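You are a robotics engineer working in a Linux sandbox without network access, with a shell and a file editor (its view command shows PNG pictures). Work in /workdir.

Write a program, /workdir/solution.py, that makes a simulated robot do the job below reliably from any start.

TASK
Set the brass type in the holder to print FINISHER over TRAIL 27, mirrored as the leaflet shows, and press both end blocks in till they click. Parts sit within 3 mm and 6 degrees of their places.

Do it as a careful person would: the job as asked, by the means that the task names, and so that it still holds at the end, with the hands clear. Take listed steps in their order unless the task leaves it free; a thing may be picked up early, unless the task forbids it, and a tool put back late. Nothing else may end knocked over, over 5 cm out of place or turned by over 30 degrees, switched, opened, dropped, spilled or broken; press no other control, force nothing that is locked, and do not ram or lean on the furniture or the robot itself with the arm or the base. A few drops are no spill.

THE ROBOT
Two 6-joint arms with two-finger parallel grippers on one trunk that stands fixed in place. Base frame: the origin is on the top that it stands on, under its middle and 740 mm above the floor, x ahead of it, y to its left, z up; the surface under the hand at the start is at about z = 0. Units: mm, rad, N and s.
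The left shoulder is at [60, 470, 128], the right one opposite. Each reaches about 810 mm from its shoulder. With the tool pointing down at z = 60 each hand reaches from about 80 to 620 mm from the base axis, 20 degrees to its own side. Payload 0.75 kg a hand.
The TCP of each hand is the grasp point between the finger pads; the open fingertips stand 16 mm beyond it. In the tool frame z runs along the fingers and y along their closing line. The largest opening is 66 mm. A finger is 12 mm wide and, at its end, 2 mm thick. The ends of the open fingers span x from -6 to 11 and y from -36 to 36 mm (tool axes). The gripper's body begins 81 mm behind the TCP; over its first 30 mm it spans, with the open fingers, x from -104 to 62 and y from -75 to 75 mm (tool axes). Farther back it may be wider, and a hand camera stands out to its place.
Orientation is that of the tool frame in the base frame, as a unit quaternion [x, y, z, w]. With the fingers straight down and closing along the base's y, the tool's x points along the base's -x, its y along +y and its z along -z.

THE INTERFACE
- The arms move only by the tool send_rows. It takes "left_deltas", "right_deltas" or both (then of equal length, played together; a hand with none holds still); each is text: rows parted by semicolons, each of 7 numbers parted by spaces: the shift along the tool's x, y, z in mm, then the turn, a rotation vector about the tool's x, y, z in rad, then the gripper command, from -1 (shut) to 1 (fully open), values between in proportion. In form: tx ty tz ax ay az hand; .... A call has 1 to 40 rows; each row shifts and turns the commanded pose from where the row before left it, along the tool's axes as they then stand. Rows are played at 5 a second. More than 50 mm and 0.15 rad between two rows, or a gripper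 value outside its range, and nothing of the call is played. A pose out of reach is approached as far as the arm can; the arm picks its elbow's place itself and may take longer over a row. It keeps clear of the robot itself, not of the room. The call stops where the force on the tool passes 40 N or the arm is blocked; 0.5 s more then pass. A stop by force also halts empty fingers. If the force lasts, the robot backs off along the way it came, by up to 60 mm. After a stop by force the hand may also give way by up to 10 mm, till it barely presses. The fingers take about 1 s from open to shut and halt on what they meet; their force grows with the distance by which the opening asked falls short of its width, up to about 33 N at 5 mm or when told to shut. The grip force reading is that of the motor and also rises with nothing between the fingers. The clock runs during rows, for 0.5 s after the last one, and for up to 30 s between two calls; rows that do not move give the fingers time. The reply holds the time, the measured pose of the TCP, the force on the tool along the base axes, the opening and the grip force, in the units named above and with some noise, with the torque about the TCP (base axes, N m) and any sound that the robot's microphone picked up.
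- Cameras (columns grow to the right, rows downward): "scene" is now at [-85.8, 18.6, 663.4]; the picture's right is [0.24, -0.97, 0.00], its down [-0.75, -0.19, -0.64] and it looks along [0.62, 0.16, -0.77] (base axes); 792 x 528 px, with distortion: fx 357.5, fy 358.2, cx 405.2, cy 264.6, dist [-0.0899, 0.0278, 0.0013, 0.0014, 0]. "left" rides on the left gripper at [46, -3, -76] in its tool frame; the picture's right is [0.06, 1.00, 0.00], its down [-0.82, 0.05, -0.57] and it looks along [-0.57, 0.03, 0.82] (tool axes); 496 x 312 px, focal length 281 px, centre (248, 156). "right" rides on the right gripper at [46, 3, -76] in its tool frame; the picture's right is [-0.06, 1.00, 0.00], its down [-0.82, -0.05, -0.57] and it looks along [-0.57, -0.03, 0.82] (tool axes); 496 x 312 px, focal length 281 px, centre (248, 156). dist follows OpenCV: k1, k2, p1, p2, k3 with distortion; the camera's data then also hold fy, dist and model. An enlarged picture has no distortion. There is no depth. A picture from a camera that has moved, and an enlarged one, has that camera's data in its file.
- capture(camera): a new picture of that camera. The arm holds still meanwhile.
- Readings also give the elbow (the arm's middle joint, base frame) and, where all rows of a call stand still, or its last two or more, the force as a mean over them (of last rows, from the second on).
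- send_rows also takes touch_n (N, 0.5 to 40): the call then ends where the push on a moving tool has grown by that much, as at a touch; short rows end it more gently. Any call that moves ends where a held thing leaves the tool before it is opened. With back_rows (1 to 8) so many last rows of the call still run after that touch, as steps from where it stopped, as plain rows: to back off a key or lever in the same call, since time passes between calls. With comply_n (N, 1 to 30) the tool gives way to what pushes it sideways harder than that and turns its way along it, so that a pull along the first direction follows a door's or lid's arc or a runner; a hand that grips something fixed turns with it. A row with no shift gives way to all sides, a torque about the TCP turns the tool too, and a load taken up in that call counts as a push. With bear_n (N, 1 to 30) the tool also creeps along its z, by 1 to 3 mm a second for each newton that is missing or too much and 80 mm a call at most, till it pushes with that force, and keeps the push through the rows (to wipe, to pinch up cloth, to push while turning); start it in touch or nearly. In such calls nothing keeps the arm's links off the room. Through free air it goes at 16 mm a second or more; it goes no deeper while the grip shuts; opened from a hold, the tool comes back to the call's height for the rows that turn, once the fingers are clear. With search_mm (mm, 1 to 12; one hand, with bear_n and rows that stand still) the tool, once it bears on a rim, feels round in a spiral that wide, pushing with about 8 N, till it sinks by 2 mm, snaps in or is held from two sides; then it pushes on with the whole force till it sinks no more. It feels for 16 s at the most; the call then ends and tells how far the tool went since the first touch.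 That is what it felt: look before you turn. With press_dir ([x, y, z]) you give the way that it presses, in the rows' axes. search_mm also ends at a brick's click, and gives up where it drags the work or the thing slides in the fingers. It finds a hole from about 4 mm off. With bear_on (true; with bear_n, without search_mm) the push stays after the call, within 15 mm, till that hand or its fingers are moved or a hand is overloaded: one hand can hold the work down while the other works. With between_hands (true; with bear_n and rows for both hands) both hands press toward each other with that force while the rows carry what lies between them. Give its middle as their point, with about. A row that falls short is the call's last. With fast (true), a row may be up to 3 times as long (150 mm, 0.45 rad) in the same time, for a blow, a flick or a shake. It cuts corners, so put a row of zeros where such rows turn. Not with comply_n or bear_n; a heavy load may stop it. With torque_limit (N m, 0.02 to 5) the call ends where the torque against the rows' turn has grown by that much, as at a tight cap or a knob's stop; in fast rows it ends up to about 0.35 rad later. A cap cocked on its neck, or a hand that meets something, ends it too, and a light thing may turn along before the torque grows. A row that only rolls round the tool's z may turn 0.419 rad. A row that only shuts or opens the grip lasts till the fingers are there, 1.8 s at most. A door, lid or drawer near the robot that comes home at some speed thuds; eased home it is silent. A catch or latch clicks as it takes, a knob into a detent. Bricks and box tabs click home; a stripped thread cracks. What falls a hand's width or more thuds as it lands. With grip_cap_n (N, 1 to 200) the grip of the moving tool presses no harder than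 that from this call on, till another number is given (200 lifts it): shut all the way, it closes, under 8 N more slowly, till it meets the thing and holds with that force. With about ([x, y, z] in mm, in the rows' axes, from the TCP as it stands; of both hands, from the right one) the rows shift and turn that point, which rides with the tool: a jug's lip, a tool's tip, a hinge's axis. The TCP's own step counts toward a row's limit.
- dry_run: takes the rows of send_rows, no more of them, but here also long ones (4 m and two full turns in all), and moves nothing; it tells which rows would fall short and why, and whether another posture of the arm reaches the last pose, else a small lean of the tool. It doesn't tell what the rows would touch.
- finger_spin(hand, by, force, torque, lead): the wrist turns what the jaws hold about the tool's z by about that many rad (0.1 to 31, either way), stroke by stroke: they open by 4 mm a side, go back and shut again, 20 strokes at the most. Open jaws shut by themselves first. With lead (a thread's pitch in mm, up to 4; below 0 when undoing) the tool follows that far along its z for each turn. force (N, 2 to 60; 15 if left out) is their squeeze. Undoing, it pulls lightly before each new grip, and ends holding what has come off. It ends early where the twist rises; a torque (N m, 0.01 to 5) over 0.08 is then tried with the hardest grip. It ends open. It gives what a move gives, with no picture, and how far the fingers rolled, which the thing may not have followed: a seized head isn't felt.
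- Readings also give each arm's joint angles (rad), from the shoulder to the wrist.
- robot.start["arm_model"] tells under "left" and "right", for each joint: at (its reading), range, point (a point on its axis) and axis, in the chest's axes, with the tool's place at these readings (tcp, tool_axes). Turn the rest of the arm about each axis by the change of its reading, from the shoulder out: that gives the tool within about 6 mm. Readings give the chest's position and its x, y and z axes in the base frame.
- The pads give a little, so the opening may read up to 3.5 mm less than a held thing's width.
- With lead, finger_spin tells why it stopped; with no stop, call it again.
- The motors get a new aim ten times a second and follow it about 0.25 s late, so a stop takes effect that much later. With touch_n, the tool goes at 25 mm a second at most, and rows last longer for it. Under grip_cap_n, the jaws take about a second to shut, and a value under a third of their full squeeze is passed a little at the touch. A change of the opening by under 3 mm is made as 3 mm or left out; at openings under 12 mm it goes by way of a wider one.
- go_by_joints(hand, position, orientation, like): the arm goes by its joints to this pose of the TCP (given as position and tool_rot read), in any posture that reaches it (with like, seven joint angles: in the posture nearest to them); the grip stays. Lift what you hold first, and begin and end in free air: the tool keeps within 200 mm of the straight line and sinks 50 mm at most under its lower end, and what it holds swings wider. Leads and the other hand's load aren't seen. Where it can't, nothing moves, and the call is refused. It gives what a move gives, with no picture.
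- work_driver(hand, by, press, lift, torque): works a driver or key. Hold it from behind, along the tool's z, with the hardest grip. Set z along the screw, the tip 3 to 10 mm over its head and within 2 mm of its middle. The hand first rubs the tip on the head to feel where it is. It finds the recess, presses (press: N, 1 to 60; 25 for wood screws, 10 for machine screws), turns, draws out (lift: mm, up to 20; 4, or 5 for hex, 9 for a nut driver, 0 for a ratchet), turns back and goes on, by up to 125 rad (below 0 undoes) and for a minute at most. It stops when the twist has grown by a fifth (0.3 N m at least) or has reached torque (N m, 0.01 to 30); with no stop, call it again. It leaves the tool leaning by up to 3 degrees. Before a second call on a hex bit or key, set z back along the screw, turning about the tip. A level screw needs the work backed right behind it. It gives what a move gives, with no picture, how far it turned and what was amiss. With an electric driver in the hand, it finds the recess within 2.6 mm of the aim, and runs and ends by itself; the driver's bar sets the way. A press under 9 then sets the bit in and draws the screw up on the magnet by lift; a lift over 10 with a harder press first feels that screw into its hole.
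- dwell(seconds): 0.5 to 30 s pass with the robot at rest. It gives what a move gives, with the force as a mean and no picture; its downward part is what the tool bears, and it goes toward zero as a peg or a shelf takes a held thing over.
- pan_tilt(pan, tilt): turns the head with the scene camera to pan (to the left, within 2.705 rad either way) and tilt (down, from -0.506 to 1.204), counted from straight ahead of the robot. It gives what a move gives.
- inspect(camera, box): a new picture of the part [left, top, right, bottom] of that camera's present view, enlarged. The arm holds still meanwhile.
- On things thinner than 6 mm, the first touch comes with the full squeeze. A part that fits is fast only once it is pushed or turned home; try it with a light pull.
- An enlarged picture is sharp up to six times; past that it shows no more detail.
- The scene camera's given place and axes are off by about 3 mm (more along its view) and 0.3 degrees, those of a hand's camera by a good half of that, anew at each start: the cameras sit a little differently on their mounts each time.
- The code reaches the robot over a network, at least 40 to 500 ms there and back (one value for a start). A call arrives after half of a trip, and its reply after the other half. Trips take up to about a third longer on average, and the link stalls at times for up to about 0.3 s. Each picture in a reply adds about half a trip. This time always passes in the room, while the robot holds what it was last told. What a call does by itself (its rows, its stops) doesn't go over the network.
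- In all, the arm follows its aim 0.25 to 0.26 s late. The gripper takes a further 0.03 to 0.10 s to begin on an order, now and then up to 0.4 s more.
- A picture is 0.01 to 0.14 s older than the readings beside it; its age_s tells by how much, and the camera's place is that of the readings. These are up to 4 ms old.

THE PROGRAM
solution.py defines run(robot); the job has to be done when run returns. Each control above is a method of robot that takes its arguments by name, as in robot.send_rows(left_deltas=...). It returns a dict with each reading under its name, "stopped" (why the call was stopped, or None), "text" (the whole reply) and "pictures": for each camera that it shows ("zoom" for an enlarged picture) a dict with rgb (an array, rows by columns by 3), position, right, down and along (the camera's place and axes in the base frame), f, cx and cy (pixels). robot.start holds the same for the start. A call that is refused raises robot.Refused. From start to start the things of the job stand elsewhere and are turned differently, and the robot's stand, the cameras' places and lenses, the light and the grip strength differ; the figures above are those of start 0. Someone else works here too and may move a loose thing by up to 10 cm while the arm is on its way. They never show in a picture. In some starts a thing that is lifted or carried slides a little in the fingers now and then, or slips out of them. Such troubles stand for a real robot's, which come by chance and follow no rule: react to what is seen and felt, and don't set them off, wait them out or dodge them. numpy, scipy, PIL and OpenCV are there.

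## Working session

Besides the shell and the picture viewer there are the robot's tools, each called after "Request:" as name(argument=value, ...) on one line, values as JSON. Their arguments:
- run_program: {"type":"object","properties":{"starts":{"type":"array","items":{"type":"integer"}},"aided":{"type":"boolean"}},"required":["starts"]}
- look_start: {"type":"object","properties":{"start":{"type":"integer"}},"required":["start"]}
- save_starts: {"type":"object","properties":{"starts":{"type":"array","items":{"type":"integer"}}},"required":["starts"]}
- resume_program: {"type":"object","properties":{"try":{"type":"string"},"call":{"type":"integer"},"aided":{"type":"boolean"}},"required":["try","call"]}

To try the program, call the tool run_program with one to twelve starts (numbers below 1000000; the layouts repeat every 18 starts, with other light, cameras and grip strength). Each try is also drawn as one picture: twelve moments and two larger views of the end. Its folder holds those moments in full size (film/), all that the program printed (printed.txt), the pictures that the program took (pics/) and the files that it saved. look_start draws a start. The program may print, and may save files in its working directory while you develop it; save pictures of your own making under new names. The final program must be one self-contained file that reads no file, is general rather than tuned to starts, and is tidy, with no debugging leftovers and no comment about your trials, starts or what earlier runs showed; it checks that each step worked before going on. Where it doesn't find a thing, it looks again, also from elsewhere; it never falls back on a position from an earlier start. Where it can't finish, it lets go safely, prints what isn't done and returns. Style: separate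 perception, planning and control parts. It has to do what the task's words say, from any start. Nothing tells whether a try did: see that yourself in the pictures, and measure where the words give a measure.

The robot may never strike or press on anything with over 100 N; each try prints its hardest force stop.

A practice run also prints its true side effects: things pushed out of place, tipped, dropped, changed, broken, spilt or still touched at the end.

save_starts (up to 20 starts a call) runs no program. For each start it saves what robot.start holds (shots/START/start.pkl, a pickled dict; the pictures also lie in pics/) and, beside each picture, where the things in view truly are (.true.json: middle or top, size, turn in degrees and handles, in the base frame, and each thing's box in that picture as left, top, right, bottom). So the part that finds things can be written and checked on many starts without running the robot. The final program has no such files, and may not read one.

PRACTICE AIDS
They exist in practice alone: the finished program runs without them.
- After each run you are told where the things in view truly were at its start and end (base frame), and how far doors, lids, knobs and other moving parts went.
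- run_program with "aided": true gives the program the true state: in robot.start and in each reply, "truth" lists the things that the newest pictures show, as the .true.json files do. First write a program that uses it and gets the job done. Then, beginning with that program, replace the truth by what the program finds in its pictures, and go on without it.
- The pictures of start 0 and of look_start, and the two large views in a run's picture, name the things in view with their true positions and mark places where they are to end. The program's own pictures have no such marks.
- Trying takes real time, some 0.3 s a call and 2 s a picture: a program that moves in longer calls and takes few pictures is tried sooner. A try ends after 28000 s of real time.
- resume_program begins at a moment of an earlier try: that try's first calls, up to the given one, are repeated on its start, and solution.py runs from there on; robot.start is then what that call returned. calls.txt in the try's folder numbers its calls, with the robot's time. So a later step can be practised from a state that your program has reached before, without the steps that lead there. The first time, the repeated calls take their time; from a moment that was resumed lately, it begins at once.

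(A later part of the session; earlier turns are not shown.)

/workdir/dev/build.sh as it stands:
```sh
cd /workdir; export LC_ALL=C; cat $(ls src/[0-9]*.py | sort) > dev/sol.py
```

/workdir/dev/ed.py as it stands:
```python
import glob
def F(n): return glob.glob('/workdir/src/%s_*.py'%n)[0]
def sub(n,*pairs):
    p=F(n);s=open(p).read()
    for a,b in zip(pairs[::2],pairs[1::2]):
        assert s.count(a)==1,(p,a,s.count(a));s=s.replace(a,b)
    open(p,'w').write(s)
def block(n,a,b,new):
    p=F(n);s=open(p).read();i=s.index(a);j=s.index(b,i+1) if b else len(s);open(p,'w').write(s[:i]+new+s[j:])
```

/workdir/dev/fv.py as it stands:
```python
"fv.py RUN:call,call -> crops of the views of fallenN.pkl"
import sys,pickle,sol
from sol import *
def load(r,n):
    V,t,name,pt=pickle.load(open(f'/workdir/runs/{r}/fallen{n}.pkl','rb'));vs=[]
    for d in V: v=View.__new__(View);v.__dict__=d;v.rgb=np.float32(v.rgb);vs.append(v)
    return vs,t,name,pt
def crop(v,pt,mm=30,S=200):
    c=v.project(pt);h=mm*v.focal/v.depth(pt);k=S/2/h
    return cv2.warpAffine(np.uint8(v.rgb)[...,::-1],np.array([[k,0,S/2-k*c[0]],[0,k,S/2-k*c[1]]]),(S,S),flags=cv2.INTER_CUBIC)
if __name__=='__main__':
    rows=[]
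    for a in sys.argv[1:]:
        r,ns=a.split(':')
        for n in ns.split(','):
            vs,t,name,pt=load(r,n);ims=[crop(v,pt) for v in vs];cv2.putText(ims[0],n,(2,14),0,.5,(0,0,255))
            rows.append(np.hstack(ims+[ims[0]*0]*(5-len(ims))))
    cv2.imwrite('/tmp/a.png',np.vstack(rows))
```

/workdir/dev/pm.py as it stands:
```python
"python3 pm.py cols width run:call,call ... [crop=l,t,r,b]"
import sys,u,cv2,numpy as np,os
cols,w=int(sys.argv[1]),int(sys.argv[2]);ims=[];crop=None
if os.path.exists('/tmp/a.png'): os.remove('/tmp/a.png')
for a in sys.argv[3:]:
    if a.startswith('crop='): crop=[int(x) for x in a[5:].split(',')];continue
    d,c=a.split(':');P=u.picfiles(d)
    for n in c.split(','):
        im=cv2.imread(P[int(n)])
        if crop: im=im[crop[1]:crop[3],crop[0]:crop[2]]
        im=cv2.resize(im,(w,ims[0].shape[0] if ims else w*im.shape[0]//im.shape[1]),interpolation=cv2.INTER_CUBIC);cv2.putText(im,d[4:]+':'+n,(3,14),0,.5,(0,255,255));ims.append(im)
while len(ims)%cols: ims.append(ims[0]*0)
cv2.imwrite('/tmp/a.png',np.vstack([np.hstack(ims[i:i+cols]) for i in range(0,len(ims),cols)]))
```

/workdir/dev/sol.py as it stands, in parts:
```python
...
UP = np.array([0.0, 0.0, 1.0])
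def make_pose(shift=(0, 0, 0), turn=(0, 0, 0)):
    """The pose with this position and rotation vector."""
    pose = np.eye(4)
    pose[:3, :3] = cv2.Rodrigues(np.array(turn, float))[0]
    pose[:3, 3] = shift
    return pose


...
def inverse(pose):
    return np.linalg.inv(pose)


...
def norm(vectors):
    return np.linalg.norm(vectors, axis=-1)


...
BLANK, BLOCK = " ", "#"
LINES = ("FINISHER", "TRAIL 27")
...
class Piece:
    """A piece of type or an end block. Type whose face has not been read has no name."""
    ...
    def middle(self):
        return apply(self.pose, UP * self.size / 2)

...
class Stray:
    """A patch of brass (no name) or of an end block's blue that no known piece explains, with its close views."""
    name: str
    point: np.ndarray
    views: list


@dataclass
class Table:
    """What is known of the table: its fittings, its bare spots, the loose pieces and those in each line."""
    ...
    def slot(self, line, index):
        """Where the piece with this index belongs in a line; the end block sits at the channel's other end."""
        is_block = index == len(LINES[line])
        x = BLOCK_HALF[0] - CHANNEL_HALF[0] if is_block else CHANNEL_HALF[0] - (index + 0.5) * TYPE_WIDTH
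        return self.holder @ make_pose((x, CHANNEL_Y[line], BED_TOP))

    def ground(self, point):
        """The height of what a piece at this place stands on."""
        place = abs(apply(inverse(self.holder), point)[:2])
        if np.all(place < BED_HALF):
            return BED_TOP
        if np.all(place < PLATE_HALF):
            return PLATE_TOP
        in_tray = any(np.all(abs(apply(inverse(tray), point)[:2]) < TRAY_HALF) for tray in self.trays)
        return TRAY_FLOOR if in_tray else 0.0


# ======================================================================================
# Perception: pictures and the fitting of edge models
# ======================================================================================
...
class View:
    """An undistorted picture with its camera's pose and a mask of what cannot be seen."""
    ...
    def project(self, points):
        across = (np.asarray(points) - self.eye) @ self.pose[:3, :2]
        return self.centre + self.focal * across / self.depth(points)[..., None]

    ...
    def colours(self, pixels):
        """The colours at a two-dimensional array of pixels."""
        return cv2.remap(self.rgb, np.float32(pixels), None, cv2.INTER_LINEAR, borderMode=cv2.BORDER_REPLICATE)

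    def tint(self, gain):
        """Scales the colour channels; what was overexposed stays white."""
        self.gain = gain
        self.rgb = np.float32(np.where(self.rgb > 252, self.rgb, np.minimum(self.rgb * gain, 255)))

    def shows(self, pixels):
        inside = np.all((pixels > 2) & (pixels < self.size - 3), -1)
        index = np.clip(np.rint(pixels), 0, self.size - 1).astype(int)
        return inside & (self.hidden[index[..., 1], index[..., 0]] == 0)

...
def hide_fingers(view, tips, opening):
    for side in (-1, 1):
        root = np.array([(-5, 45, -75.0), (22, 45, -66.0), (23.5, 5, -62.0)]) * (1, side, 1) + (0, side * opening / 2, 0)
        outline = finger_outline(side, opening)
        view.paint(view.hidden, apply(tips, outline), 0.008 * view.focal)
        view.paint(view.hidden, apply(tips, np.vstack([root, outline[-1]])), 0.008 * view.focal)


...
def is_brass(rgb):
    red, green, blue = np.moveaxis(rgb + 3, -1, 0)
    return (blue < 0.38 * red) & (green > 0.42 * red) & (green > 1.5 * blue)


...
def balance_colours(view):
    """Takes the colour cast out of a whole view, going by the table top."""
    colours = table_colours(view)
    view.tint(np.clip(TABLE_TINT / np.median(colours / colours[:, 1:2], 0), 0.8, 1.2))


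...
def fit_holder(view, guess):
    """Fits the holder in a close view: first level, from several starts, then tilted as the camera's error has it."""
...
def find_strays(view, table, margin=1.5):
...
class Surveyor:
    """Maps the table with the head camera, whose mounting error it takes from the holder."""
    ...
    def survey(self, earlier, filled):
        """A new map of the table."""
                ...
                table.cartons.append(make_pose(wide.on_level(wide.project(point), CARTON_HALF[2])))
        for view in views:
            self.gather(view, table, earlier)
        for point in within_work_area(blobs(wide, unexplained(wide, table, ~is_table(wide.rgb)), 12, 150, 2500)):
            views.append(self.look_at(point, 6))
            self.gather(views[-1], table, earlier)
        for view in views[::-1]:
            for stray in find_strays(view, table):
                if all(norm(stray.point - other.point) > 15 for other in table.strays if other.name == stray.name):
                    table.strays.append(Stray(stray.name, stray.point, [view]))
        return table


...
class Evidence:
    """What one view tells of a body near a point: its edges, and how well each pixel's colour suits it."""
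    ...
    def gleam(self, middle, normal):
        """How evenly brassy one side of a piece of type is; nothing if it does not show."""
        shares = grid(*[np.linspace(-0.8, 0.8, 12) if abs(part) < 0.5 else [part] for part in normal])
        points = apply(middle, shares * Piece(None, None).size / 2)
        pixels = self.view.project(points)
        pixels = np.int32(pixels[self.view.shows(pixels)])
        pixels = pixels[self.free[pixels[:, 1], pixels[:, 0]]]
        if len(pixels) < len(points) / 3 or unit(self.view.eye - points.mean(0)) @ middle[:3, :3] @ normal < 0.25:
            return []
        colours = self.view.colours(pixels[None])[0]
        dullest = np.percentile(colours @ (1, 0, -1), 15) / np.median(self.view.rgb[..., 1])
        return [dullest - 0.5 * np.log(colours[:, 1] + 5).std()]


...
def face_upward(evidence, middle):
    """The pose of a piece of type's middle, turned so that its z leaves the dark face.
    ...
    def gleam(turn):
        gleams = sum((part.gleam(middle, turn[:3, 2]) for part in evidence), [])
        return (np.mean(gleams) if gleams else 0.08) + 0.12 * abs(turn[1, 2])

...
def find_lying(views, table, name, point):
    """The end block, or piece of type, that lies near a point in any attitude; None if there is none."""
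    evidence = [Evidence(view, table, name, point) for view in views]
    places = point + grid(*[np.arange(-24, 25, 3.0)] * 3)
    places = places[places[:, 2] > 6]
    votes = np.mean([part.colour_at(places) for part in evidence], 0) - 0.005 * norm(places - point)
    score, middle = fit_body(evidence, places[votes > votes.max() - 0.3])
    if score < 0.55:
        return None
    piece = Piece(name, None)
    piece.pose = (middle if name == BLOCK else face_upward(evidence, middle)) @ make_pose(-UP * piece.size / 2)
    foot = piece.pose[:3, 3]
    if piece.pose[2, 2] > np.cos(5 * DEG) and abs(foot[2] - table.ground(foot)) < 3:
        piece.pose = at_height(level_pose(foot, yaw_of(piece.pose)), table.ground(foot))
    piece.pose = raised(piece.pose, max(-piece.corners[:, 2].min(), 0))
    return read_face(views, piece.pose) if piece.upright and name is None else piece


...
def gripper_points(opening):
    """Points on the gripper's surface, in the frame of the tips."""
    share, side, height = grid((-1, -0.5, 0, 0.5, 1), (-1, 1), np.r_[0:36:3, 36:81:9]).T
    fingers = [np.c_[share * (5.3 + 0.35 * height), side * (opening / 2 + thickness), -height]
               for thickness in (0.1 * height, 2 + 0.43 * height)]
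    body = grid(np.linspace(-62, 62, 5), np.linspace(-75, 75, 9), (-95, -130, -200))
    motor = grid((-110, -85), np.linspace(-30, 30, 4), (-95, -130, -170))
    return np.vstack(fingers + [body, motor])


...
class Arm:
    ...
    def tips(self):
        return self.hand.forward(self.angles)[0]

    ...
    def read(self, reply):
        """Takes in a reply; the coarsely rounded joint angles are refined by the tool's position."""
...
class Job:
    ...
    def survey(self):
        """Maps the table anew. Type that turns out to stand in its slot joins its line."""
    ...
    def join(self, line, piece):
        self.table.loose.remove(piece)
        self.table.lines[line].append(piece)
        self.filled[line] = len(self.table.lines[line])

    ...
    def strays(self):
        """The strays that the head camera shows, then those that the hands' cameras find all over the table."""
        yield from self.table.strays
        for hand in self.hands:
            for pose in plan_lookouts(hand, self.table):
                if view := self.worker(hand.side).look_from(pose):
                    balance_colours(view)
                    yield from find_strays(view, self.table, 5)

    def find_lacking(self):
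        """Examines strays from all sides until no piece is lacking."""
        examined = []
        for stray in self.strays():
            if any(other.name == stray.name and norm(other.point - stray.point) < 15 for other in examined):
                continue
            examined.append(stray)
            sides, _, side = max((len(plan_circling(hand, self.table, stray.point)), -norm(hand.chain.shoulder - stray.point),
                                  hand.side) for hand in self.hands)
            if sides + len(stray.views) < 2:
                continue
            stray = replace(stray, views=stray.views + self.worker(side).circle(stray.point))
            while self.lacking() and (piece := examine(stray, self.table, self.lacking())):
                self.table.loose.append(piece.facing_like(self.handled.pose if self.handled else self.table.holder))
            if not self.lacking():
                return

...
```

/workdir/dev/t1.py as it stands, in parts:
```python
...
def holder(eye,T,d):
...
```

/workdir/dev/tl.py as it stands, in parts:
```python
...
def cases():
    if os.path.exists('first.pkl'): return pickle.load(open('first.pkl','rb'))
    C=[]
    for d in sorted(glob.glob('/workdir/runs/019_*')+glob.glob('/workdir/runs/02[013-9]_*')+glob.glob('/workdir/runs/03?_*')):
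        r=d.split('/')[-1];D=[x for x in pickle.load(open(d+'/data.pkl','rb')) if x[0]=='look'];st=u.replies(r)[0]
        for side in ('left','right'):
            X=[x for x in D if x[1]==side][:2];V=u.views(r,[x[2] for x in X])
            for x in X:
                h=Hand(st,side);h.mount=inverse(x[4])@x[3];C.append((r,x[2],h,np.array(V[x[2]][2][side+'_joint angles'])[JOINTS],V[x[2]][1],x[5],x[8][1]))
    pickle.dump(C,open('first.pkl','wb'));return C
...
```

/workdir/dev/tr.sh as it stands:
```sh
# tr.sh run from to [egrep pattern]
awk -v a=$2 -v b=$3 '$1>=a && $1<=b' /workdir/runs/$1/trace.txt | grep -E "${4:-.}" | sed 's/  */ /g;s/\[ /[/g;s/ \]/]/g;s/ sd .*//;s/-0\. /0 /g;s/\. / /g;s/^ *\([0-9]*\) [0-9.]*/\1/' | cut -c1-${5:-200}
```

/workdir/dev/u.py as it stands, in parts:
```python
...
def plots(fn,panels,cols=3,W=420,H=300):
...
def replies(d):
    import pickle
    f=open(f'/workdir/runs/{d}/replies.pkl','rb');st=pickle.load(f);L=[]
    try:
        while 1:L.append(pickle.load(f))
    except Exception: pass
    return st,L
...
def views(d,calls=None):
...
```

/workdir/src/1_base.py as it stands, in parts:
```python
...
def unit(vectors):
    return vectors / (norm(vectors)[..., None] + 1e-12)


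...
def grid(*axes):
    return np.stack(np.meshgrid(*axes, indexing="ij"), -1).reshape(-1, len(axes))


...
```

View /tmp/a.png

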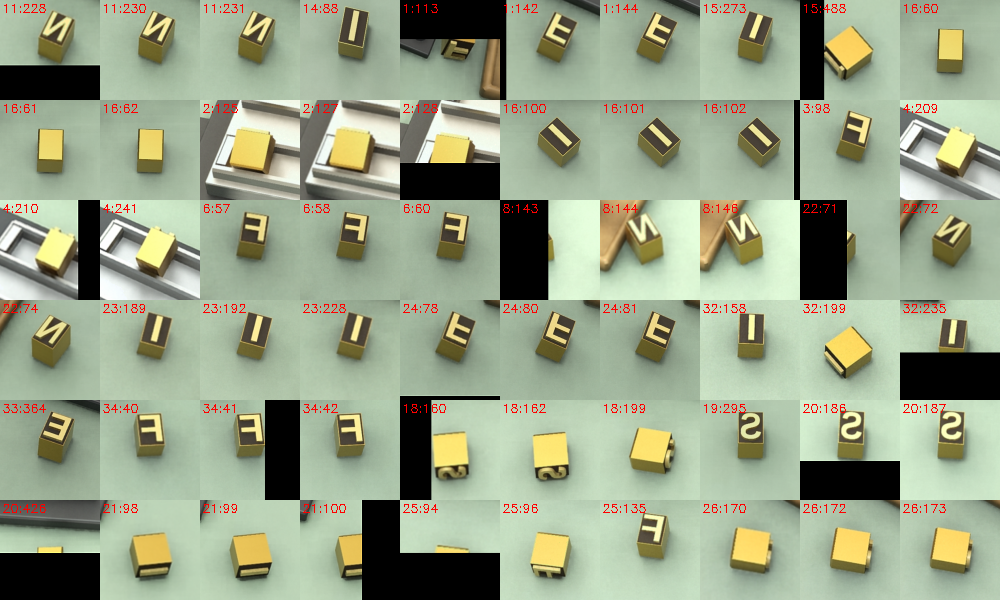

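```bash
cd /workdir/dev; cat > /tmp/e.py <<'EOF'
from ed import *
sub(4,'''    return (blue < 0.38 * red) & (green > 0.42 * red) & (green > 1.5 * blue)
''','''    shaded = (blue < 0.38 * red) & (green > 0.42 * red) & (green > 1.5 * blue)
    gleaming = (green - blue > 0.38 * red) & (red > 0.92 * green)
    return shaded | gleaming
''')
EOF
python3 -c "exec(open('/tmp/e.py').read())"; sh build.sh; cat > /tmp/t8.py <<'EOF'
import sys;sys.path.insert(0,'/workdir/dev')
import pickle,u,numpy as np,collections
D=pickle.load(open('/tmp/faces.pkl','rb'));C=collections.defaultdict(lambda:collections.defaultdict(list))
for r,n,s,nm,up,cos,c,tb,allc,med in D:
    if s<.6: continue
    C[r,n][nm].append((np.percentile(c@(1,0,-1),15)/tb,np.percentile(c@(0,1,-1),15)/tb,np.log(c[:,1]+5).std(),up,np.percentile((c[:,1]-c[:,2])/(c[:,1]+.25*tb),15)))
P=[[],[],[]];rows=[]
for k,F in C.items():
    M={nm:np.mean(v,0) for nm,v in F.items()};b=min(M,key=lambda nm:M[nm][4]-.5*M[nm][2]+.12*abs(nm[1]))
    for nm,m in M.items(): P[0 if nm==b else 1 if nm[2] else 2].append(m)
    rows.append((M[b][4]-.5*M[b][2],k,b,M[b]))
P=[np.array(p) for p in P]
u.plots('/tmp/a.png',[(t,[(p[:,i],p[:,2]) for p in P]) for i,t in ((0,'r-b'),(1,'g-b'),(4,'rel'))],3,520,420)
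for x in sorted(rows,key=lambda x:-x[0])[:30]: print('%.2f'%x[0],x[1],np.int32(x[2]),x[3])
EOF
python3 /tmp/t8.py
```

```text
0.40 ('021_start16', '487') [ 0  0 -1] [0.5  0.33 0.06 0.44 0.43]
0.39 ('024_start20', '448') [ 0  0 -1] [0.63 0.39 0.05 1.   0.41]
0.38 ('020_start15', '470') [ 0  0 -1] [0.67 0.45 0.06 0.87 0.41]
0.37 ('020_start16', '72') [ 0  0 -1] [0.44 0.26 0.06 1.   0.4 ]
0.34 ('020_start15', '205') [ 0  0 -1] [0.37 0.26 0.08 0.39 0.38]
0.34 ('024_start25', '625') [ 0  0 -1] [0.54 0.31 0.13 0.7  0.4 ]
0.32 ('020_start16', '621') [ 0  0 -1] [ 0.3   0.24  0.03 -0.03  0.34]
0.27 ('023_start32', '460') [ 0 -1  0] [ 0.48  0.16  0.15 -0.    0.34]
0.20 ('021_start8', '326') [ 0 -1  0] [0.25 0.13 0.24 0.01 0.32]
0.12 ('024_start25', '486') [0 0 1] [ 0.42  0.28  0.4  -0.02  0.32]
0.09 ('024_start20', '641') [0 0 1] [0.15 0.07 0.05 1.   0.11]
0.09 ('024_start25', '1342') [0 0 1] [0.11 0.05 0.03 1.   0.1 ]
0.08 ('024_start25', '1480') [0 0 1] [0.11 0.05 0.04 1.   0.1 ]
0.08 ('024_start25', '1108') [0 0 1] [0.12 0.05 0.06 1.   0.11]
0.08 ('024_start25', '449') [0 0 1] [ 0.25  0.17  0.4  -0.01  0.28]
0.08 ('024_start25', '1153') [0 0 1] [ 0.05  0.04  0.03 -0.    0.09]
0.07 ('024_start25', '1194') [0 0 1] [0.12 0.06 0.06 1.   0.11]
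0.07 ('023_start23', '767') [0 0 1] [ 0.04  0.04  0.05 -0.01  0.1 ]
0.07 ('024_start25', '1279') [0 0 1] [0.06 0.04 0.07 0.   0.11]
0.07 ('024_start20', '683') [0 0 1] [ 0.06  0.04  0.05 -0.01  0.1 ]
0.07 ('021_start8', '735') [0 0 1] [0.11 0.06 0.06 1.   0.1 ]
0.07 ('023_start23', '683') [0 0 1] [ 0.05  0.04  0.05 -0.02  0.09]
0.06 ('024_start25', '666') [0 0 1] [ 0.25  0.17  0.46 -0.01  0.29]
0.06 ('023_start23', '845') [0 0 1] [ 0.03  0.03  0.06 -0.02  0.09]
0.06 ('023_start23', '807') [0 0 1] [ 0.03  0.03  0.08 -0.01  0.09]
0.05 ('024_start20', '724') [0 0 1] [0.1  0.04 0.07 1.   0.09]
0.05 ('023_start23', '889') [0 0 1] [0.07 0.04 0.07 1.   0.09]
0.05 ('020_start1', '800') [0 0 1] [0.08 0.04 0.06 1.   0.08]
0.05 ('021_start3', '816') [0 0 1] [0.09 0.05 0.05 1.   0.08]
0.05 ('024_start25', '707') [0 0 1] [ 0.24  0.17  0.47 -0.01  0.28]
```

View /tmp/a.png

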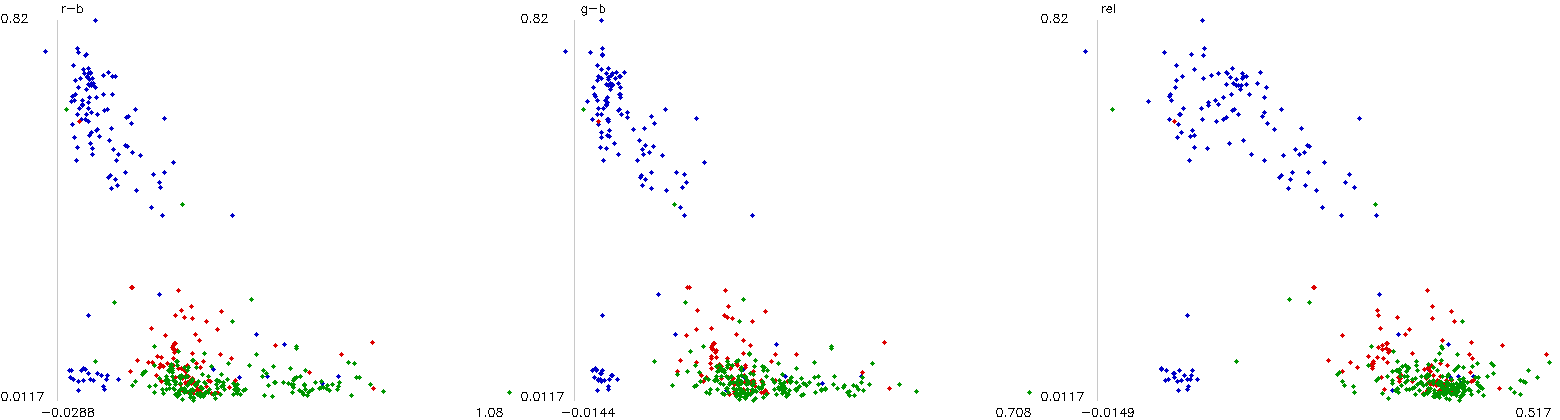

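```bash
cd /workdir/dev; cat > /tmp/e.py <<'EOF'
from ed import *
sub('5b','''        colours = self.view.colours(pixels[None])[0]
        dullest = np.percentile(colours @ (1, 0, -1), 15) / np.median(self.view.rgb[..., 1])
        return [dullest - 0.5 * np.log(colours[:, 1] + 5).std()]
''','''        _, green, blue = self.view.colours(pixels[None])[0].T
        yellowness = (green - blue) / (green + 0.25 * np.median(self.view.rgb[..., 1]))
        return [np.percentile(yellowness, 15) - 0.5 * np.log(green + 5).std()]
''','if gleams else 0.08)','if gleams else 0.15)')
EOF
python3 -c "exec(open('/tmp/e.py').read())"; sh build.sh; cat > /tmp/t9.py <<'EOF'
import sys;sys.path.insert(0,'/workdir/dev')
import sol,pickle,glob,u,fv,os
from sol import *
R=sorted(sum((pickle.load(open('/tmp/mid%d.pkl'%i,'rb')) for i in (0,1)),[]),key=lambda r:(r[0],int(r[1])))
for x in R:
    r,n,s=x[:3];vs,t,name,pt=fv.load(r,n)
    if s<.7: print('low',r,n,'%.2f'%s,len(vs),pt.round())
    if len(x)<5: continue
    m,p=x[3:];z=face_upward([Evidence(v,t,name,pt) for v in vs],m)[:3,2]
    if z@p.pose[:3,2]<.9: print('changed',r,n,'%.2f'%s,p.pose[:3,2],z)
EOF
python3 /tmp/t9.py; for s in 18 19 20 21 26; do echo; echo == $s; python3 ev.py 024_start$s; done
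```

```text
low 020_start15 191 0.23 5 [ 283. -124.   14.]
low 021_start3 113 0.35 4 [221.   8.  14.]
low 023_start32 173 0.67 4 [196.  18.  14.]
low 023_start34 64 0.41 4 [131. -73.  14.]
low 023_start34 245 0.39 5 [341. -71.  14.]
low 023_start34 264 0.59 4 [345. -56.  14.]
low 023_start34 301 0.69 5 [ 289. -230.   14.]
low 023_start34 343 0.40 5 [323.  -1.  14.]
low 024_start20 202 0.59 4 [214.   7.  14.]
changed 024_start20 641 0.95 [-0.  0. -1.] [ 0. -0.  1.]
changed 024_start25 486 1.08 [-0.02 -0.01 -1.  ] [ 1.    0.03 -0.02]
low 024_start25 829 0.54 2 [ 634. -305.   14.]
low 024_start25 882 0.52 4 [ 613. -470.   14.]
low 024_start25 932 0.55 2 [ 636. -305.   14.]
changed 024_start25 1108 0.93 [-0.01  0.   -1.  ] [ 0.01 -0.    1.  ]
changed 024_start25 1194 0.89 [-0.    0.01 -1.  ] [ 0.   -0.01  1.  ]
low 024_start25 1253 0.55 2 [ 632. -306.   14.]
changed 024_start25 1342 0.89 [-0.01 -0.01 -1.  ] [0.01 0.01 1.  ]
changed 024_start25 1480 0.98 [ 0.    0.01 -1.  ] [-0.   -0.01  1.  ]
low 024_start25 1583 0.56 2 [ 634. -306.   14.]
changed 024_start25 1583 0.56 [0.42 0.76 0.5 ] [-0.67 -0.11  0.73]
low 024_start25 1633 0.57 2 [ 632. -310.   14.]
low 024_start25 1813 0.57 2 [ 634. -306.   14.]

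== 18
lF>set p0/0; 
152 slip S: 176:v4 1.08 ?@212,99,8 u1,0,0 l?>220,170,8 p0/-0; 215:v4 1.09 ?@220,159,8 u-1,0,0 l?>220,144,3 p39/-30; 274:st S@221,140,10 lS>set p-0/0; 
284 slip S: 307:v5 1.12 ?@475,171,8 u1,0,0 l?>440,236,3 p-40/30; 344:st S@437,235,10 lS>set p-0/0; 
438 slip R: 460:st R@397,371,16 lR>set p-0/0; 
573 slip I: 598:v4 1.01 ?@195,33,8 u-1,0,0 r?>120,-36,3 p-42/30; 641:st I@119,-34,10 lI>set p-0/0; 
654 slip I: 678:v4 1.19 ?@193,162,8 u1,0,0 l?>220,136,3 p-41/30; 738:st I@220,132,10 lI>set p-0/0;

== 19
rF>220,-0,0 p0/-0; 
105 slip N: 128:st N@323,337,16 lN>set p-0/0; 
213 slip S: 236:st S@452,-93,16 rS>200,-0,0 p0/-0; 
249 slip S: 273:st S@409,-78,16 rS>200,-0,0 p0/-0; 
283 slip S: 312:st S@233,-13,10 lS>set p-0/0; 
365 slip E: 391:st E@409,-146,16 rE>180,-0,0 p0/-0; 
562 slip I: 583:st I@333,281,16 lI>set p-0/0; 
728 slip #: 753:v5 1.13 #@183,236,10 u0,0,1 l#>set p0/0;

== 20
rF>220,-0,0 p10/10; 
176 slip S: 202:v4 0.58 S@219,-3,14 u0,0,1 lS>set p2/0; 
237 slip H: 259:st H@362,296,10 lH>set p-0/0; 
329 slip R: 352:st R@309,317,16 lR>set p-0/0; 
420 slip R: 448:v4 1.09 ?@284,108,11 u0,0,-1 l?>290,100,17 p-39/30; 490:v4 1.10 ?@281,101,10 u0,-1,0 l?>284,120,3 p-40/30; 530:st R@287,120,10 lR>set p0/0; 
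617 slip _: 641:v5 0.95 ?@443,-103,17 u0,0,-1 planT3.7s r?>113,-107,14 p40/-30; 683:v4 1.23 ?@119,-101,9 u1,0,0 r?>160,-4,3 p-41/30; 724:v4 0.84 _@160,-5,10 u0,0,1 l_>set p0/0; 
752 slip 2: 775:st 2@350,347,16 l2>set p0/0; 
871 slip #: 893:v5 0.77 #@348,208,53 u0,0,1 893:v5 0.22 l#>280,160,0 p0/-0; l#>set p-0/0; 
960 slip #: 983:v5 1.07 #@306,158,10 u0,1,0 l#>270,180,10 p1/-0; 1018:v5 1.12 #@280,179,10 u0,-1,0 l#>277,160,3 p-41/30; 
1023 an end block is not where it was: 1044:v5 1.12 #@280,179,10 u0,-1,0 l#>270,160,10 p0/-0; 1079:v5 1.13 #@280,159,10 u0,-1,0 l#>277,140,3 p-41/30; 
1088 an end block is not where it was: 1109:v5 1.13 #@280,159,10 u0,1,0 l#>270,140,10 p1/-0; 1144:v5 1.12 #@281,141,10 u0,-1,0 l#>277,120,3 p-41/30; 
1149 an end block is not where it was: 1172:v5 1.13 #@281,141,10 u0,1,0 l#>270,120,10 p1/-0; 1209:v5 1.11 #@280,120,10 u0,1,0 l#>277,100,3 p-41/30; 
1216 an end block is not where it was: 1239:v5 1.10 #@280,120,10 u0,1,0 l#>270,100,10 p1/-0; 1275:v5 1.10 #@278,100,10 u0,1,0 l#>277,120,3 p-42/30; 1313:v5 1.17 #@277,119,10 u0,0,1 l#>set p0/0;

== 21
rF>220,-0,0 p20/20; 
90 slip I: 114:v5 0.85 ?@298,38,8 u-1,0,0 l?>280,64,3 p42/-30; 156:st I@282,61,10 lI>set p0/0; 
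283 slip H: 305:st H@429,414,16 lH>set p0/0; 
315 slip H: 345:v4 0.87 ?@404,194,33 u0,-0.9,0.5 l?>290,100,10 p-1/-0; 385:v5 0.92 ?@280,100,10 u0,-1,0 l?>284,80,3 p-40/30; 423:st H@284,80,10 lH>set p0/0; 
543 slip R: 559:st R@513,-53,16 rR>200,-0,0 p30/30; 
635 slip I: 657:st I@358,353,16 lI>set p-0/0; 
670 slip I: 692:st I@357,352,16 lI>set p-0/0; 
701 slip I: 723:st I@357,351,16 lI>set p-0/0; 
817 slip 2: 839:v5 1.03 ?@430,350,13 u1,0,0 l?>280,270,8 p2/-0; 877:v4 1.13 ?@281,262,8 u-1,0,0 l?>280,276,3 p-39/30; 916:st 2@281,275,10 l2>set p0/0;

== 26
lF>set p-0/0; 
86 slip I: 112:st I@232,-14,16 lI>set p-0/0; 
161 slip S: 189:v4 1.04 ?@162,39,8 u-1,0,0 l?>160,130,8 p-0/-0; 227:v4 1.07 ?@160,119,8 u-1,0,0 l?>180,130,8 p0/-0; 266:v4 1.06 ?@180,119,8 u-1,0,0 l?>180,104,3 p40/-30; 312:st S@180,103,10 lS>set p-0/0; 
393 slip E: 416:v5 1.20 ?@278,212,31 u-0.9,-0.5,0 l?>190,160,8 p-8/20; 455:v4 1.09 ?@181,157,8 u-1,0,0 l?>180,136,3 p-41/30; 517:st E@181,136,10 lE>set p-0/0; 
546 slip R: 570:st R@301,286,10 lR>set p-0/0; 
597 slip T: 621:st T@252,384,16 lT>set p-0/0; 
710 slip L: 732:st L@292,432,16 lL>set p-0/0; 
782 slip 2: 806:st 2@348,403,16 l2>set p-0/0; 
855 slip #: 880:v5 1.16 #@186,292,10 u0,0,1 l#>set p0/0;
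```

```bash
cd /workdir/dev; sh tr.sh 024_start20 1018 1023 . 130; sh tr.sh 024_start20 1079 1088 . 130; sh tr.sh 024_start25 783 964 'SURVEY|LINE' 200; python3 pm.py 3 496 024_start20:1023,1084,1088,1149 024_start25:459,789
```

```text
1018 FALLEN 5 1.12 ('#', [280.0, 178.8, 10.2], [0.0, -1.0, -0.01])
1018 TAKE left '#' [280 178.8 10.2] up [0 -1 -0.] -> [276.6 160 3.4] up [0 -0.3 0.9] pitch -41/30 34.0 
1020 glide l [329.8 178.5 68.] miss [2.3 -0.2 0.7 0.2 0.2 -0.4] F12
1021 loc n142 s0.87 [0 -0.5 -0.1 -0.3 -0.5 -0.2]
1021 confirm_fallen [2.5 0 0.]
1022 glide l [294.6 178.7 24.2] miss [1.3 -0.8 2.1 0.4 0.1 -0.1] F20
1023 loc n85 s0.76 [0.2 0.1 -0.1 -0.1 -0.2 -0.1]
1023 confirm_fallen None
1023 SETBACK an end block is not where it was
1079 FALLEN 5 1.13 ('#', [279.6, 159.3, 10.2], [-0.0, -1.0, -0.02])
1079 TAKE left '#' [279.6 159.3 10.2] up [0 -1 -0.] -> [276.6 140 3.4] up [0 -0.3 0.9] pitch -41/30 34.0 
1081 glide l [329.9 159 68.] miss [1.7 -0.3 -0.5 0.2 0.3 -0.3] F22
1082 loc n137 s0.88 [-0.4 0 0.2 -0.2 -0.4 -0.2]
1082 confirm_fallen [3 0 0.]
1083 glide l [294.8 159.2 24.2] miss [2.3 -0.9 1.3 0.6 0.1 0.2] F22
1084 glide l [294.8 159.2 24.2] miss [2.3 -1 1.5 0.4 0 0.2] F16
1085 glide l [294.8 159.2 24.2] miss [2.2 -1 1.6 0.4 0 0.1] F19
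1086 glide l [294.8 159.2 24.2] miss [2 -1.1 1.7 0.3 -0.1 -0.] F16
1087 glide l [294.8 159.2 24.2] miss [0.8 -1.1 1.5 0.2 -0.2 0.1] F20
1088 loc n83 s0.80 [0.2 0.3 -0.2 -0.1 -0.1 -0.1]
1088 confirm_fallen None
1088 SETBACK an end block is not where it was
789 LINE [8, 2] F0.99? I0.98? N0.98? I0.99? S0.98? H0.99? E0.98? R0.98? T0.95? R0.94?
793 SURVEY [281.1 71.] leaf [553.4 0 119.2] trays 2 bare 285 strays [] 9 '#'(376,134,116) '#'(384,-42,128) 'I'(339,377,-117) '2'(344,274,-116) 'L'(319,336,-117) '5'(294,399,-116) 'P'(249,-211,-93) ' '
837 LINE [8, 2] F0.99? I0.98? N0.98? I0.99? S0.98? H0.99? E0.98? R0.98? T0.95? R0.94?
840 SURVEY [281.1 71.] leaf [551.7 -0.5 119.2] trays 2 bare 284 strays [] 9 '#'(376,134,116) '#'(384,-42,128) 'I'(339,377,-116) '2'(344,274,-117) 'L'(319,336,-117) '5'(294,399,-116) 'P'(249,-211,-93) 
890 LINE [8, 2] F0.99? I0.98? N0.98? I0.99? S0.98? H0.99? E0.98? R0.98? T0.95? R0.94?
896 SURVEY [281.1 71.] leaf [553.4 0 119.2] trays 2 bare 286 strays [] 9 '#'(376,134,116) '#'(384,-42,128) 'I'(339,377,-117) '2'(344,274,-116) 'L'(319,336,-117) '5'(294,399,-116) 'P'(249,-211,-93) ' '
940 LINE [8, 2] F0.99? I0.98? N0.98? I0.99? S0.98? H0.99? E0.98? R0.98? T0.95? R0.94?
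944 SURVEY [281.1 71.] leaf [551.7 -0.5 119.2] trays 2 bare 284 strays [] 9 '#'(376,134,116) '#'(384,-42,128) 'I'(339,377,-116) '2'(344,274,-116) 'L'(319,336,-117) '5'(294,399,-116) 'P'(249,-211,-93) Traceback (most recent call last):
  File "/workdir/dev/pm.py", line 9, in <module>
    im=cv2.imread(P[int(n)])
                  ~^^^^^^^^
KeyError: 1084
```

View /tmp/a.png

```text
The path /tmp/a.png does not exist. Please provide a valid path.
```

```bash
cd /workdir/dev; python3 pm.py 3 496 024_start20:1021,1023,1088 024_start25:459,789,940; python3 fv.py 024_start25:829,882,964; mv /tmp/a.png /tmp/b.png;  python3 pm.py 3 496 024_start20:1021,1023,1088 024_start25:459,789,940
```

```text
(no output)
```

View /tmp/a.png

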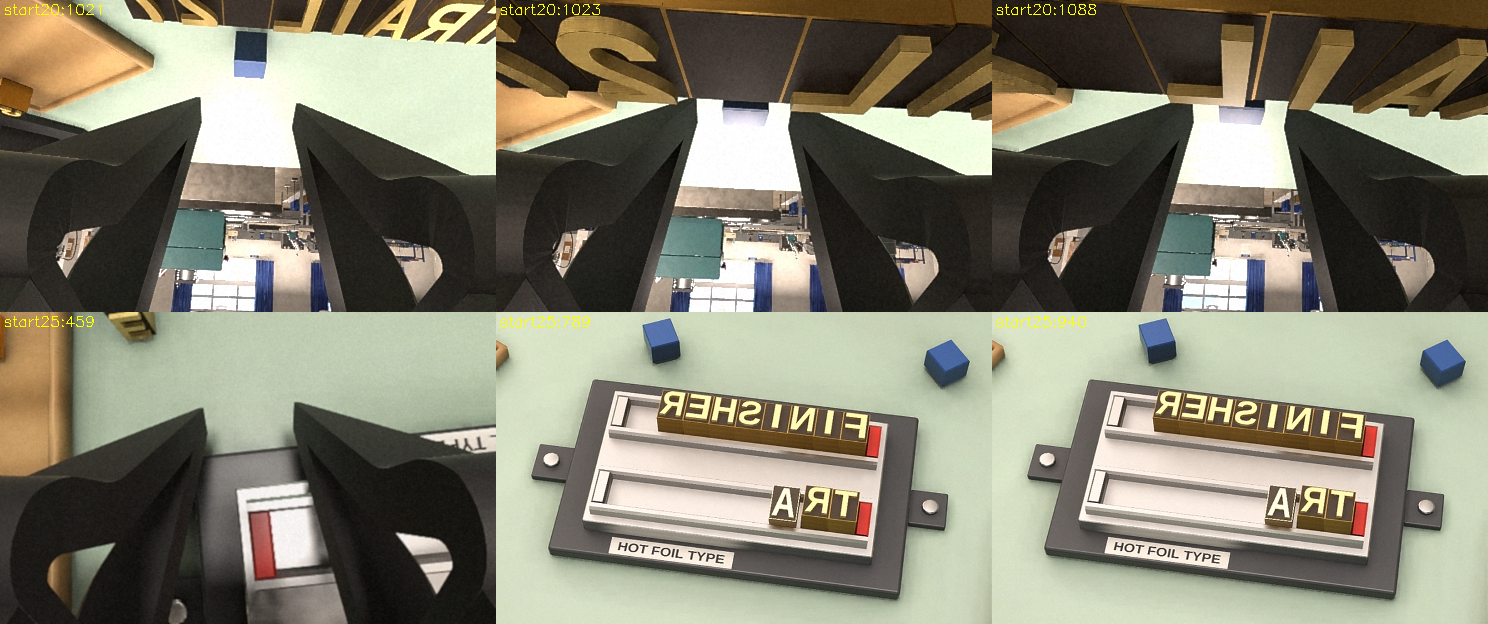

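View /tmp/b.png

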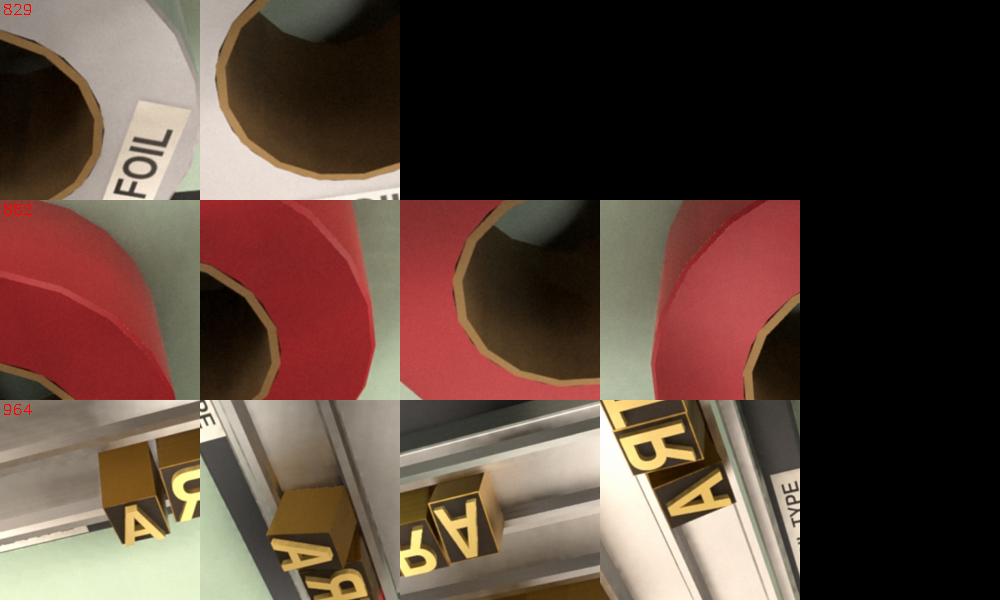

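```bash
cd /workdir/dev; cat > /tmp/e.py <<'EOF'
from ed import *
sub('5b','''    if score < 0.55:
        return None
    piece = Piece(name, None)
    piece.pose = (middle if name == BLOCK else face_upward(evidence, middle)) @ make_pose(-UP * piece.size / 2)
''','''    piece = Piece(name, None)
    piece.pose = (middle if name == BLOCK else face_upward(evidence, middle)) @ make_pose(-UP * piece.size / 2)
    if score < (0.5 if piece.upright else 0.65):
        return None
''')
sub(6,'''    """Points on the gripper's surface, in the frame of the tips."""''','''    """Points on the gripper's surface and on its camera's line of sight, in the frame of the tips."""''',
'''    return np.vstack(fingers + [body, motor])''','''    sight = np.linspace((20, 0, -33), (43, 0, -109), 9)
    return np.vstack(fingers + [body, motor, sight])''')
sub(1,'''    def ground(self, point):''','''    def is_near(self, point):
        """Whether a piece that fell or was shifted can have got to this place."""
        return any(norm((point - thing[:3, 3])[:2]) < 300 for thing in [self.holder] + self.trays)

    def ground(self, point):''')
sub(8,'''            if any(other.name == stray.name and norm(other.point - stray.point) < 15 for other in examined):
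                continue
''','''            if stray.is_among(examined) or not self.table.is_near(stray.point):
                continue
''')
sub(1,'''    point: np.ndarray
    views: list
''','''    point: np.ndarray
    views: list

    def is_among(self, others):
        return any(other.name == self.name and norm(other.point - self.point) < 15 for other in others)
''')
sub(4,'''                if all(norm(stray.point - other.point) > 15 for other in table.strays if other.name == stray.name):
''','''                if not stray.is_among(table.strays):
''')
EOF
python3 -c "exec(open('/tmp/e.py').read())"; sh build.sh; cat > /tmp/t10.py <<'EOF'
import sys;sys.path.insert(0,'/workdir/dev')
import u,sol,fv,pickle
from sol import *
r='024_start25';V=u.views(r,range(785,826));t=fv.load(r,829)[1]
D={x[2]:x for x in pickle.load(open(f'/workdir/runs/{r}/data.pkl','rb')) if x[0]=='look'}
w=View(V[788][1]);balance_colours(w);v=View(V[789][1]);v.tint(w.gain);f=fit_holder(v,t.holder);v.pose=t.holder@inverse(f.pose)@v.pose
print([(s.name,s.point) for s in find_strays(v,t)])
c=np.int32(v.project(np.array([252,40,40.])));p=v.rgb[c[1]-30:c[1]+30,c[0]-20:c[0]+20].reshape(-1,3);print(p[np.argsort(-(p[:,1]-p[:,2]))[[0,100,300,600]]])
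for n in sorted(D):
    if n in V:
        v=View(V[n][1]);v.pose=D[n][3];hide_fingers(v,D[n][4],D[n][5]);balance_colours(v);print(n,[(s.name,s.point.round().tolist()) for s in find_strays(v,t,5)],[(s.name,s.point.round().tolist()) for s in find_strays(v,t,3)])
EOF
python3 /tmp/t10.py; cat tp.py | head -20
```

```text
[]
[[217.15 221.38 184.02]
 [254.75 252.94 223.8 ]
 [254.83 253.67 227.49]
 [254.63 253.9  229.54]]
795 [] []
797 [] []
799 [] []
801 [] [(None, [251.0, 49.0, 32.0])]
803 [] []
805 [] []
807 [(None, [584.0, 520.0, 14.0]), (None, [636.0, 526.0, 14.0]), (None, [629.0, 546.0, 14.0]), (None, [632.0, 581.0, 14.0]), (None, [639.0, 633.0, 14.0])] [(None, [584.0, 520.0, 14.0]), (None, [636.0, 526.0, 14.0]), (None, [629.0, 546.0, 14.0]), (None, [632.0, 581.0, 14.0]), (None, [639.0, 633.0, 14.0])]
809 [] []
813 [] []
815 [] []
817 [] []
819 [] []
821 [] []
823 [(None, [634.0, -305.0, 14.0])] [(None, [634.0, -305.0, 14.0])]
825 [(None, [640.0, -346.0, 14.0])] [(None, [640.0, -346.0, 14.0])]
import pickle,sys,time
from sol import *
T=pickle.load(open('tables.pkl','rb'))
def parkpose(h):
    s=h.chain.shoulder;return make_pose((s[0]+240,s[1]+70*(s[1]>0),SURVEY_HEIGHT))@FINGERS_DOWN
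def go(h,cur,goal,table):
    r=plan_route(h,h.solve(cur),goal,table);return goal
def bring(hands,table,piece,slot):
    o=''
    for _ in range(4):
        m=plan_move(hands,table,piece,slot)
        if m is None: return o+'!'
        h=[x for x in hands if x.side==m.side][0]
        try:
            c=go(h,parkpose(h),drawn_back(piece.pose@m.grip),table)
            c=go(h,within_reach(h,at_height(piece.pose@m.grip,CARRY_HEIGHT)),at_height(m.goal@m.grip,CARRY_HEIGHT),table);go(h,c,parkpose(h),table)
        except Setback as e: return o+'R'
        o+=m.side[0];piece.pose=m.goal if m.final else resting_on(Piece(piece.name,m.goal).middle*(1,1,0),piece,settled(m.goal)).pose
        if m.final: return o
    return o+'?'
```

```bash
cd /workdir/dev; cat > /tmp/e.py <<'EOF'
from ed import *
sub(8,'''        """The strays that the head camera shows, then those that the hands' cameras find all over the table."""
        yield from self.table.strays
''','''        """Where a lost piece may be: the head camera's strays, the lines' open ends, the hand cameras' strays."""
        yield from self.table.strays
        for line, pieces in enumerate(self.table.lines):
            if len(pieces) < len(LINES[line]):
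                yield Stray(None, Piece(None, self.table.slot(line, len(pieces))).middle, [])
''','find_strays(view, self.table, 5)','find_strays(view, self.table, 3)')
EOF
python3 -c "exec(open('/tmp/e.py').read())"; sh build.sh; cat > ts1.py <<'EOF'
"first survey of each recorded run against the truth"
import u,glob,json,sol,sys
from sol import *
class Fake:
    def __init__(s,r): s.start=u.replies(r)[0];s.V=[(x[0],x[1]) for n,x in sorted(u.views(r,range(30)).items()) if x[0]['camera']=='scene']
    def inspect(s,camera,box): return {'pictures':{'zoom':min(s.V,key=lambda x:abs(np.array(x[0]['box'])-box).sum())[1]}}
for d in sorted(glob.glob('/workdir/runs/019_*')+glob.glob('/workdir/runs/02[0134]_*'))[int(sys.argv[1])::2]:
    r=d.split('/')[-1];t=Surveyor(Fake(r)).survey(None,[0,0]);N=int(r.split('start')[1])%18;N=[k for k in range(100,140) if k%18==N][0]
    T=np.array([x['centre'] for x in json.load(open(f'/workdir/shots/{N}/pics/000_scene.true.json'))['things'] if 'centre' in x])
    e=[norm(T[:,:2]-p.middle[:2]).min() for p in t.loose]
    print(r[9:],''.join(sorted(p.name for p in t.loose))==' ##257AEFHIIILNPRRST',len(t.strays),'%.1f'%sorted(e)[15],end=' | ')
EOF
(python3 ts1.py 0 > /tmp/o0 & python3 ts1.py 1; wait; cat /tmp/o0); echo; time python3 tp.py | tail -20
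```

```text
12 True 0 5.4 | 14 True 0 5.9 | 16 True 0 5.9 | 9 False 1 43.1 | 15 True 0 2.0 | 2 True 0 2.4 | 3 True 0 5.8 | 6 True 0 3.8 | 8 True 0 2.8 | 23 True 0 2.2 | 32 True 0 7.0 | 34 True 0 1.8 | 19 True 0 2.1 | 21 True 0 6.8 | 26 True 0 7.0 | 11 True 0 5.2 | 13 True 0 5.8 | 15 True 0 2.0 | 17 True 0 6.3 | 1 True 0 4.6 | 16 True 0 5.9 | 16 True 0 5.9 | 4 True 0 4.0 | 7 True 0 3.4 | 22 True 0 4.4 | 24 True 0 2.6 | 33 True 0 1.7 | 18 True 0 3.0 | 20 True 0 2.6 | 25 True 0 1.7 | 
0 l rl l l rl l rl l l l l l rl l rl l l l circ 4 20s
1 rl rl l rl rl l rl l l l rl l l l rl l rl rl circ 2 31s
2 rl rl l rl rl l rl l l l rl l l l rl l rl l circ 2 28s
3 rl rl l rl rl l rl l l l rl l l l rl l rl l circ 2 27s
4 l l ll rl rl l rl l l l l l l l l l l l circ 2 21s
5 l rl l rl rl l rl l l l rl l l l rl l l l circ 4 23s
6 rl rl ll rl rl l rl l l l rl l l l rl l l l circ 2 23s
7 rl rl l rl rl l rl l l l rl l l l rl l rl rl circ 4 25s
8 l l l l rl l rl l l l l l l l l l l l circ 2 18s
9 l rl l l rl l rl l l l l l rl l rl l l l circ 4 21s
10 l l l rl rl l rl l l l rl l l l rl l l rl circ 4 22s
11 rl rl l l rl l rl l l l rl l rl l rl l rl l circ 2 24s
12 rl rl l rl rl l rl l l l rl l l l rl l l l circ 2 21s
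13 rl rl l rl rl l rl l l l rl l l l rl l rl l circ 2 26s
14 rl rl l rl rl l rl l l l rl l l l rl l rl ll circ 2 29s
15 l rl l rl rl l rl l l l l l l l rl l rl l circ 2 22s
16 rl rl l l rl l rl l l l rl l rl l rl l rl ll circ 3 24s
17 rl rl l rl rl l rl l l l rl l l l rl l l rl circ 2 25s
real	7m8.680s
user	6m51.891s
sys	0m16.878s
```

```bash
cd /workdir/dev; cat > /tmp/t11.py <<'EOF'
import sys;sys.path.insert(0,'/workdir/dev')
src=open('/workdir/dev/ts1.py').read().split('for d in')[0];exec(src)
np.set_printoptions(precision=1,suppress=True)
ib=sol.identify_brass;O=[]
def ib2(v,t,p):
    r=ib(v,t,p)
    d=unit((p-v.eye)*(1,1,0))
    if r: O.append(((r.middle-p)@d,np.cross(r.middle-p,d)[2]))
    elif v.shows(v.project(p+grid((-15,15),(-15,15),[0]))).all(): print('fail',p,v.project(p))
    return r
sol.identify_brass=ib2
for r in ['019_start9','024_start18','024_start20','024_start25','023_start33']:
    t=Surveyor(Fake(r)).survey(None,[0,0]);print(''.join(sorted(p.name for p in t.loose)),[(s.name,s.point) for s in t.strays]);o=np.array(O);print(o.mean(0),o.min(0),o.max(0));O.clear()
EOF
python3 /tmp/t11.py; grep SURVEY ../runs/019_start9/trace.txt | head -1
```

```text
fail [371.6 465.8  14. ] [324.3 224.1]
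 ##257AEFHIILNPRRST [(None, array([371.6, 465.8,  14. ]))]
[ 4.8 -0.2] [ 4.  -0.7] [5.9 0.4]
 ##257AEFHIIILNPRRST []
[ 5.  -0.3] [ 3.9 -1.3] [6.6 0.3]
 ##257AEFHIIILNPRRST []
[7.6 0.9] [ 7.  -0.3] [8.3 1.6]
 ##257AEFHIIILNPRRST []
[ 5.4 -0.7] [ 3.9 -1.9] [ 7.3 -0.2]
 ##257AEFHIIILNPRRST []
[4.7 0.2] [ 4.2 -0.2] [5.4 0.6]
  14    3.0 SURVEY [377.4 171.8] leaf [590.1 183.7 119.2] trays 2 bare 366 strays [(None, 371, 466, 14)] 19 'A'(424,467,-92) 'H'(423,422,-92) '2'(422,377,-92) 'L'(374,423,-92) '5'(325,470,-92) 'R'(373,378,-91) 'N'(324,425,-91) 'T'(323,380,-92) '#'(242,266,6) 'R'(326,-27,-72) 'S'(340,-70,-71) 'P'(353,-113,-72) 'F'(278,-43,-72) ' '(292,-86,-72) 'E'(306,-128,-72) '7'(231,-58,-71) 'I'(245,-101,-72) 'I'(259,-144,-72) '#'(250,119,127)
```

```bash
cd /workdir/dev; cat > /tmp/t11.py <<'EOF'
import sys;sys.path.insert(0,'/workdir/dev')
src=open('/workdir/dev/ts1.py').read().split('for d in')[0];exec(src)
import fv
np.set_printoptions(precision=1,suppress=True)
rg=sol.read_glyph;ims=[]
def rg2(v,f,*a):
    r=rg(v,f,*a);print('%s%.2f'%(r[1].name,r[0]),end=' ')
    if r[0]<.9: ims.append(fv.crop(v,f+12*UP,25,160))
    return r
sol.read_glyph=rg2
for r in ['019_start9','024_start18']:
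    t=Surveyor(Fake(r)).survey(None,[0,0]);print()
cv2.imwrite('/tmp/a.png',np.hstack(ims))
EOF
python3 /tmp/t11.py
```

```text
T0.81 A0.90 H0.92 I0.88 20.90 L0.93 50.90 R0.91 N0.91 T0.91 R0.97 S0.95 P0.96 F0.97 L0.75 E0.96 70.96 I0.95 I0.94 
A0.92 H0.94 20.92 I0.90 L0.95 R0.94 50.93 N0.94 T0.93 P0.97 S0.95 R0.97 E0.97 L0.74 F0.97 I0.95 I0.95 70.96 
```

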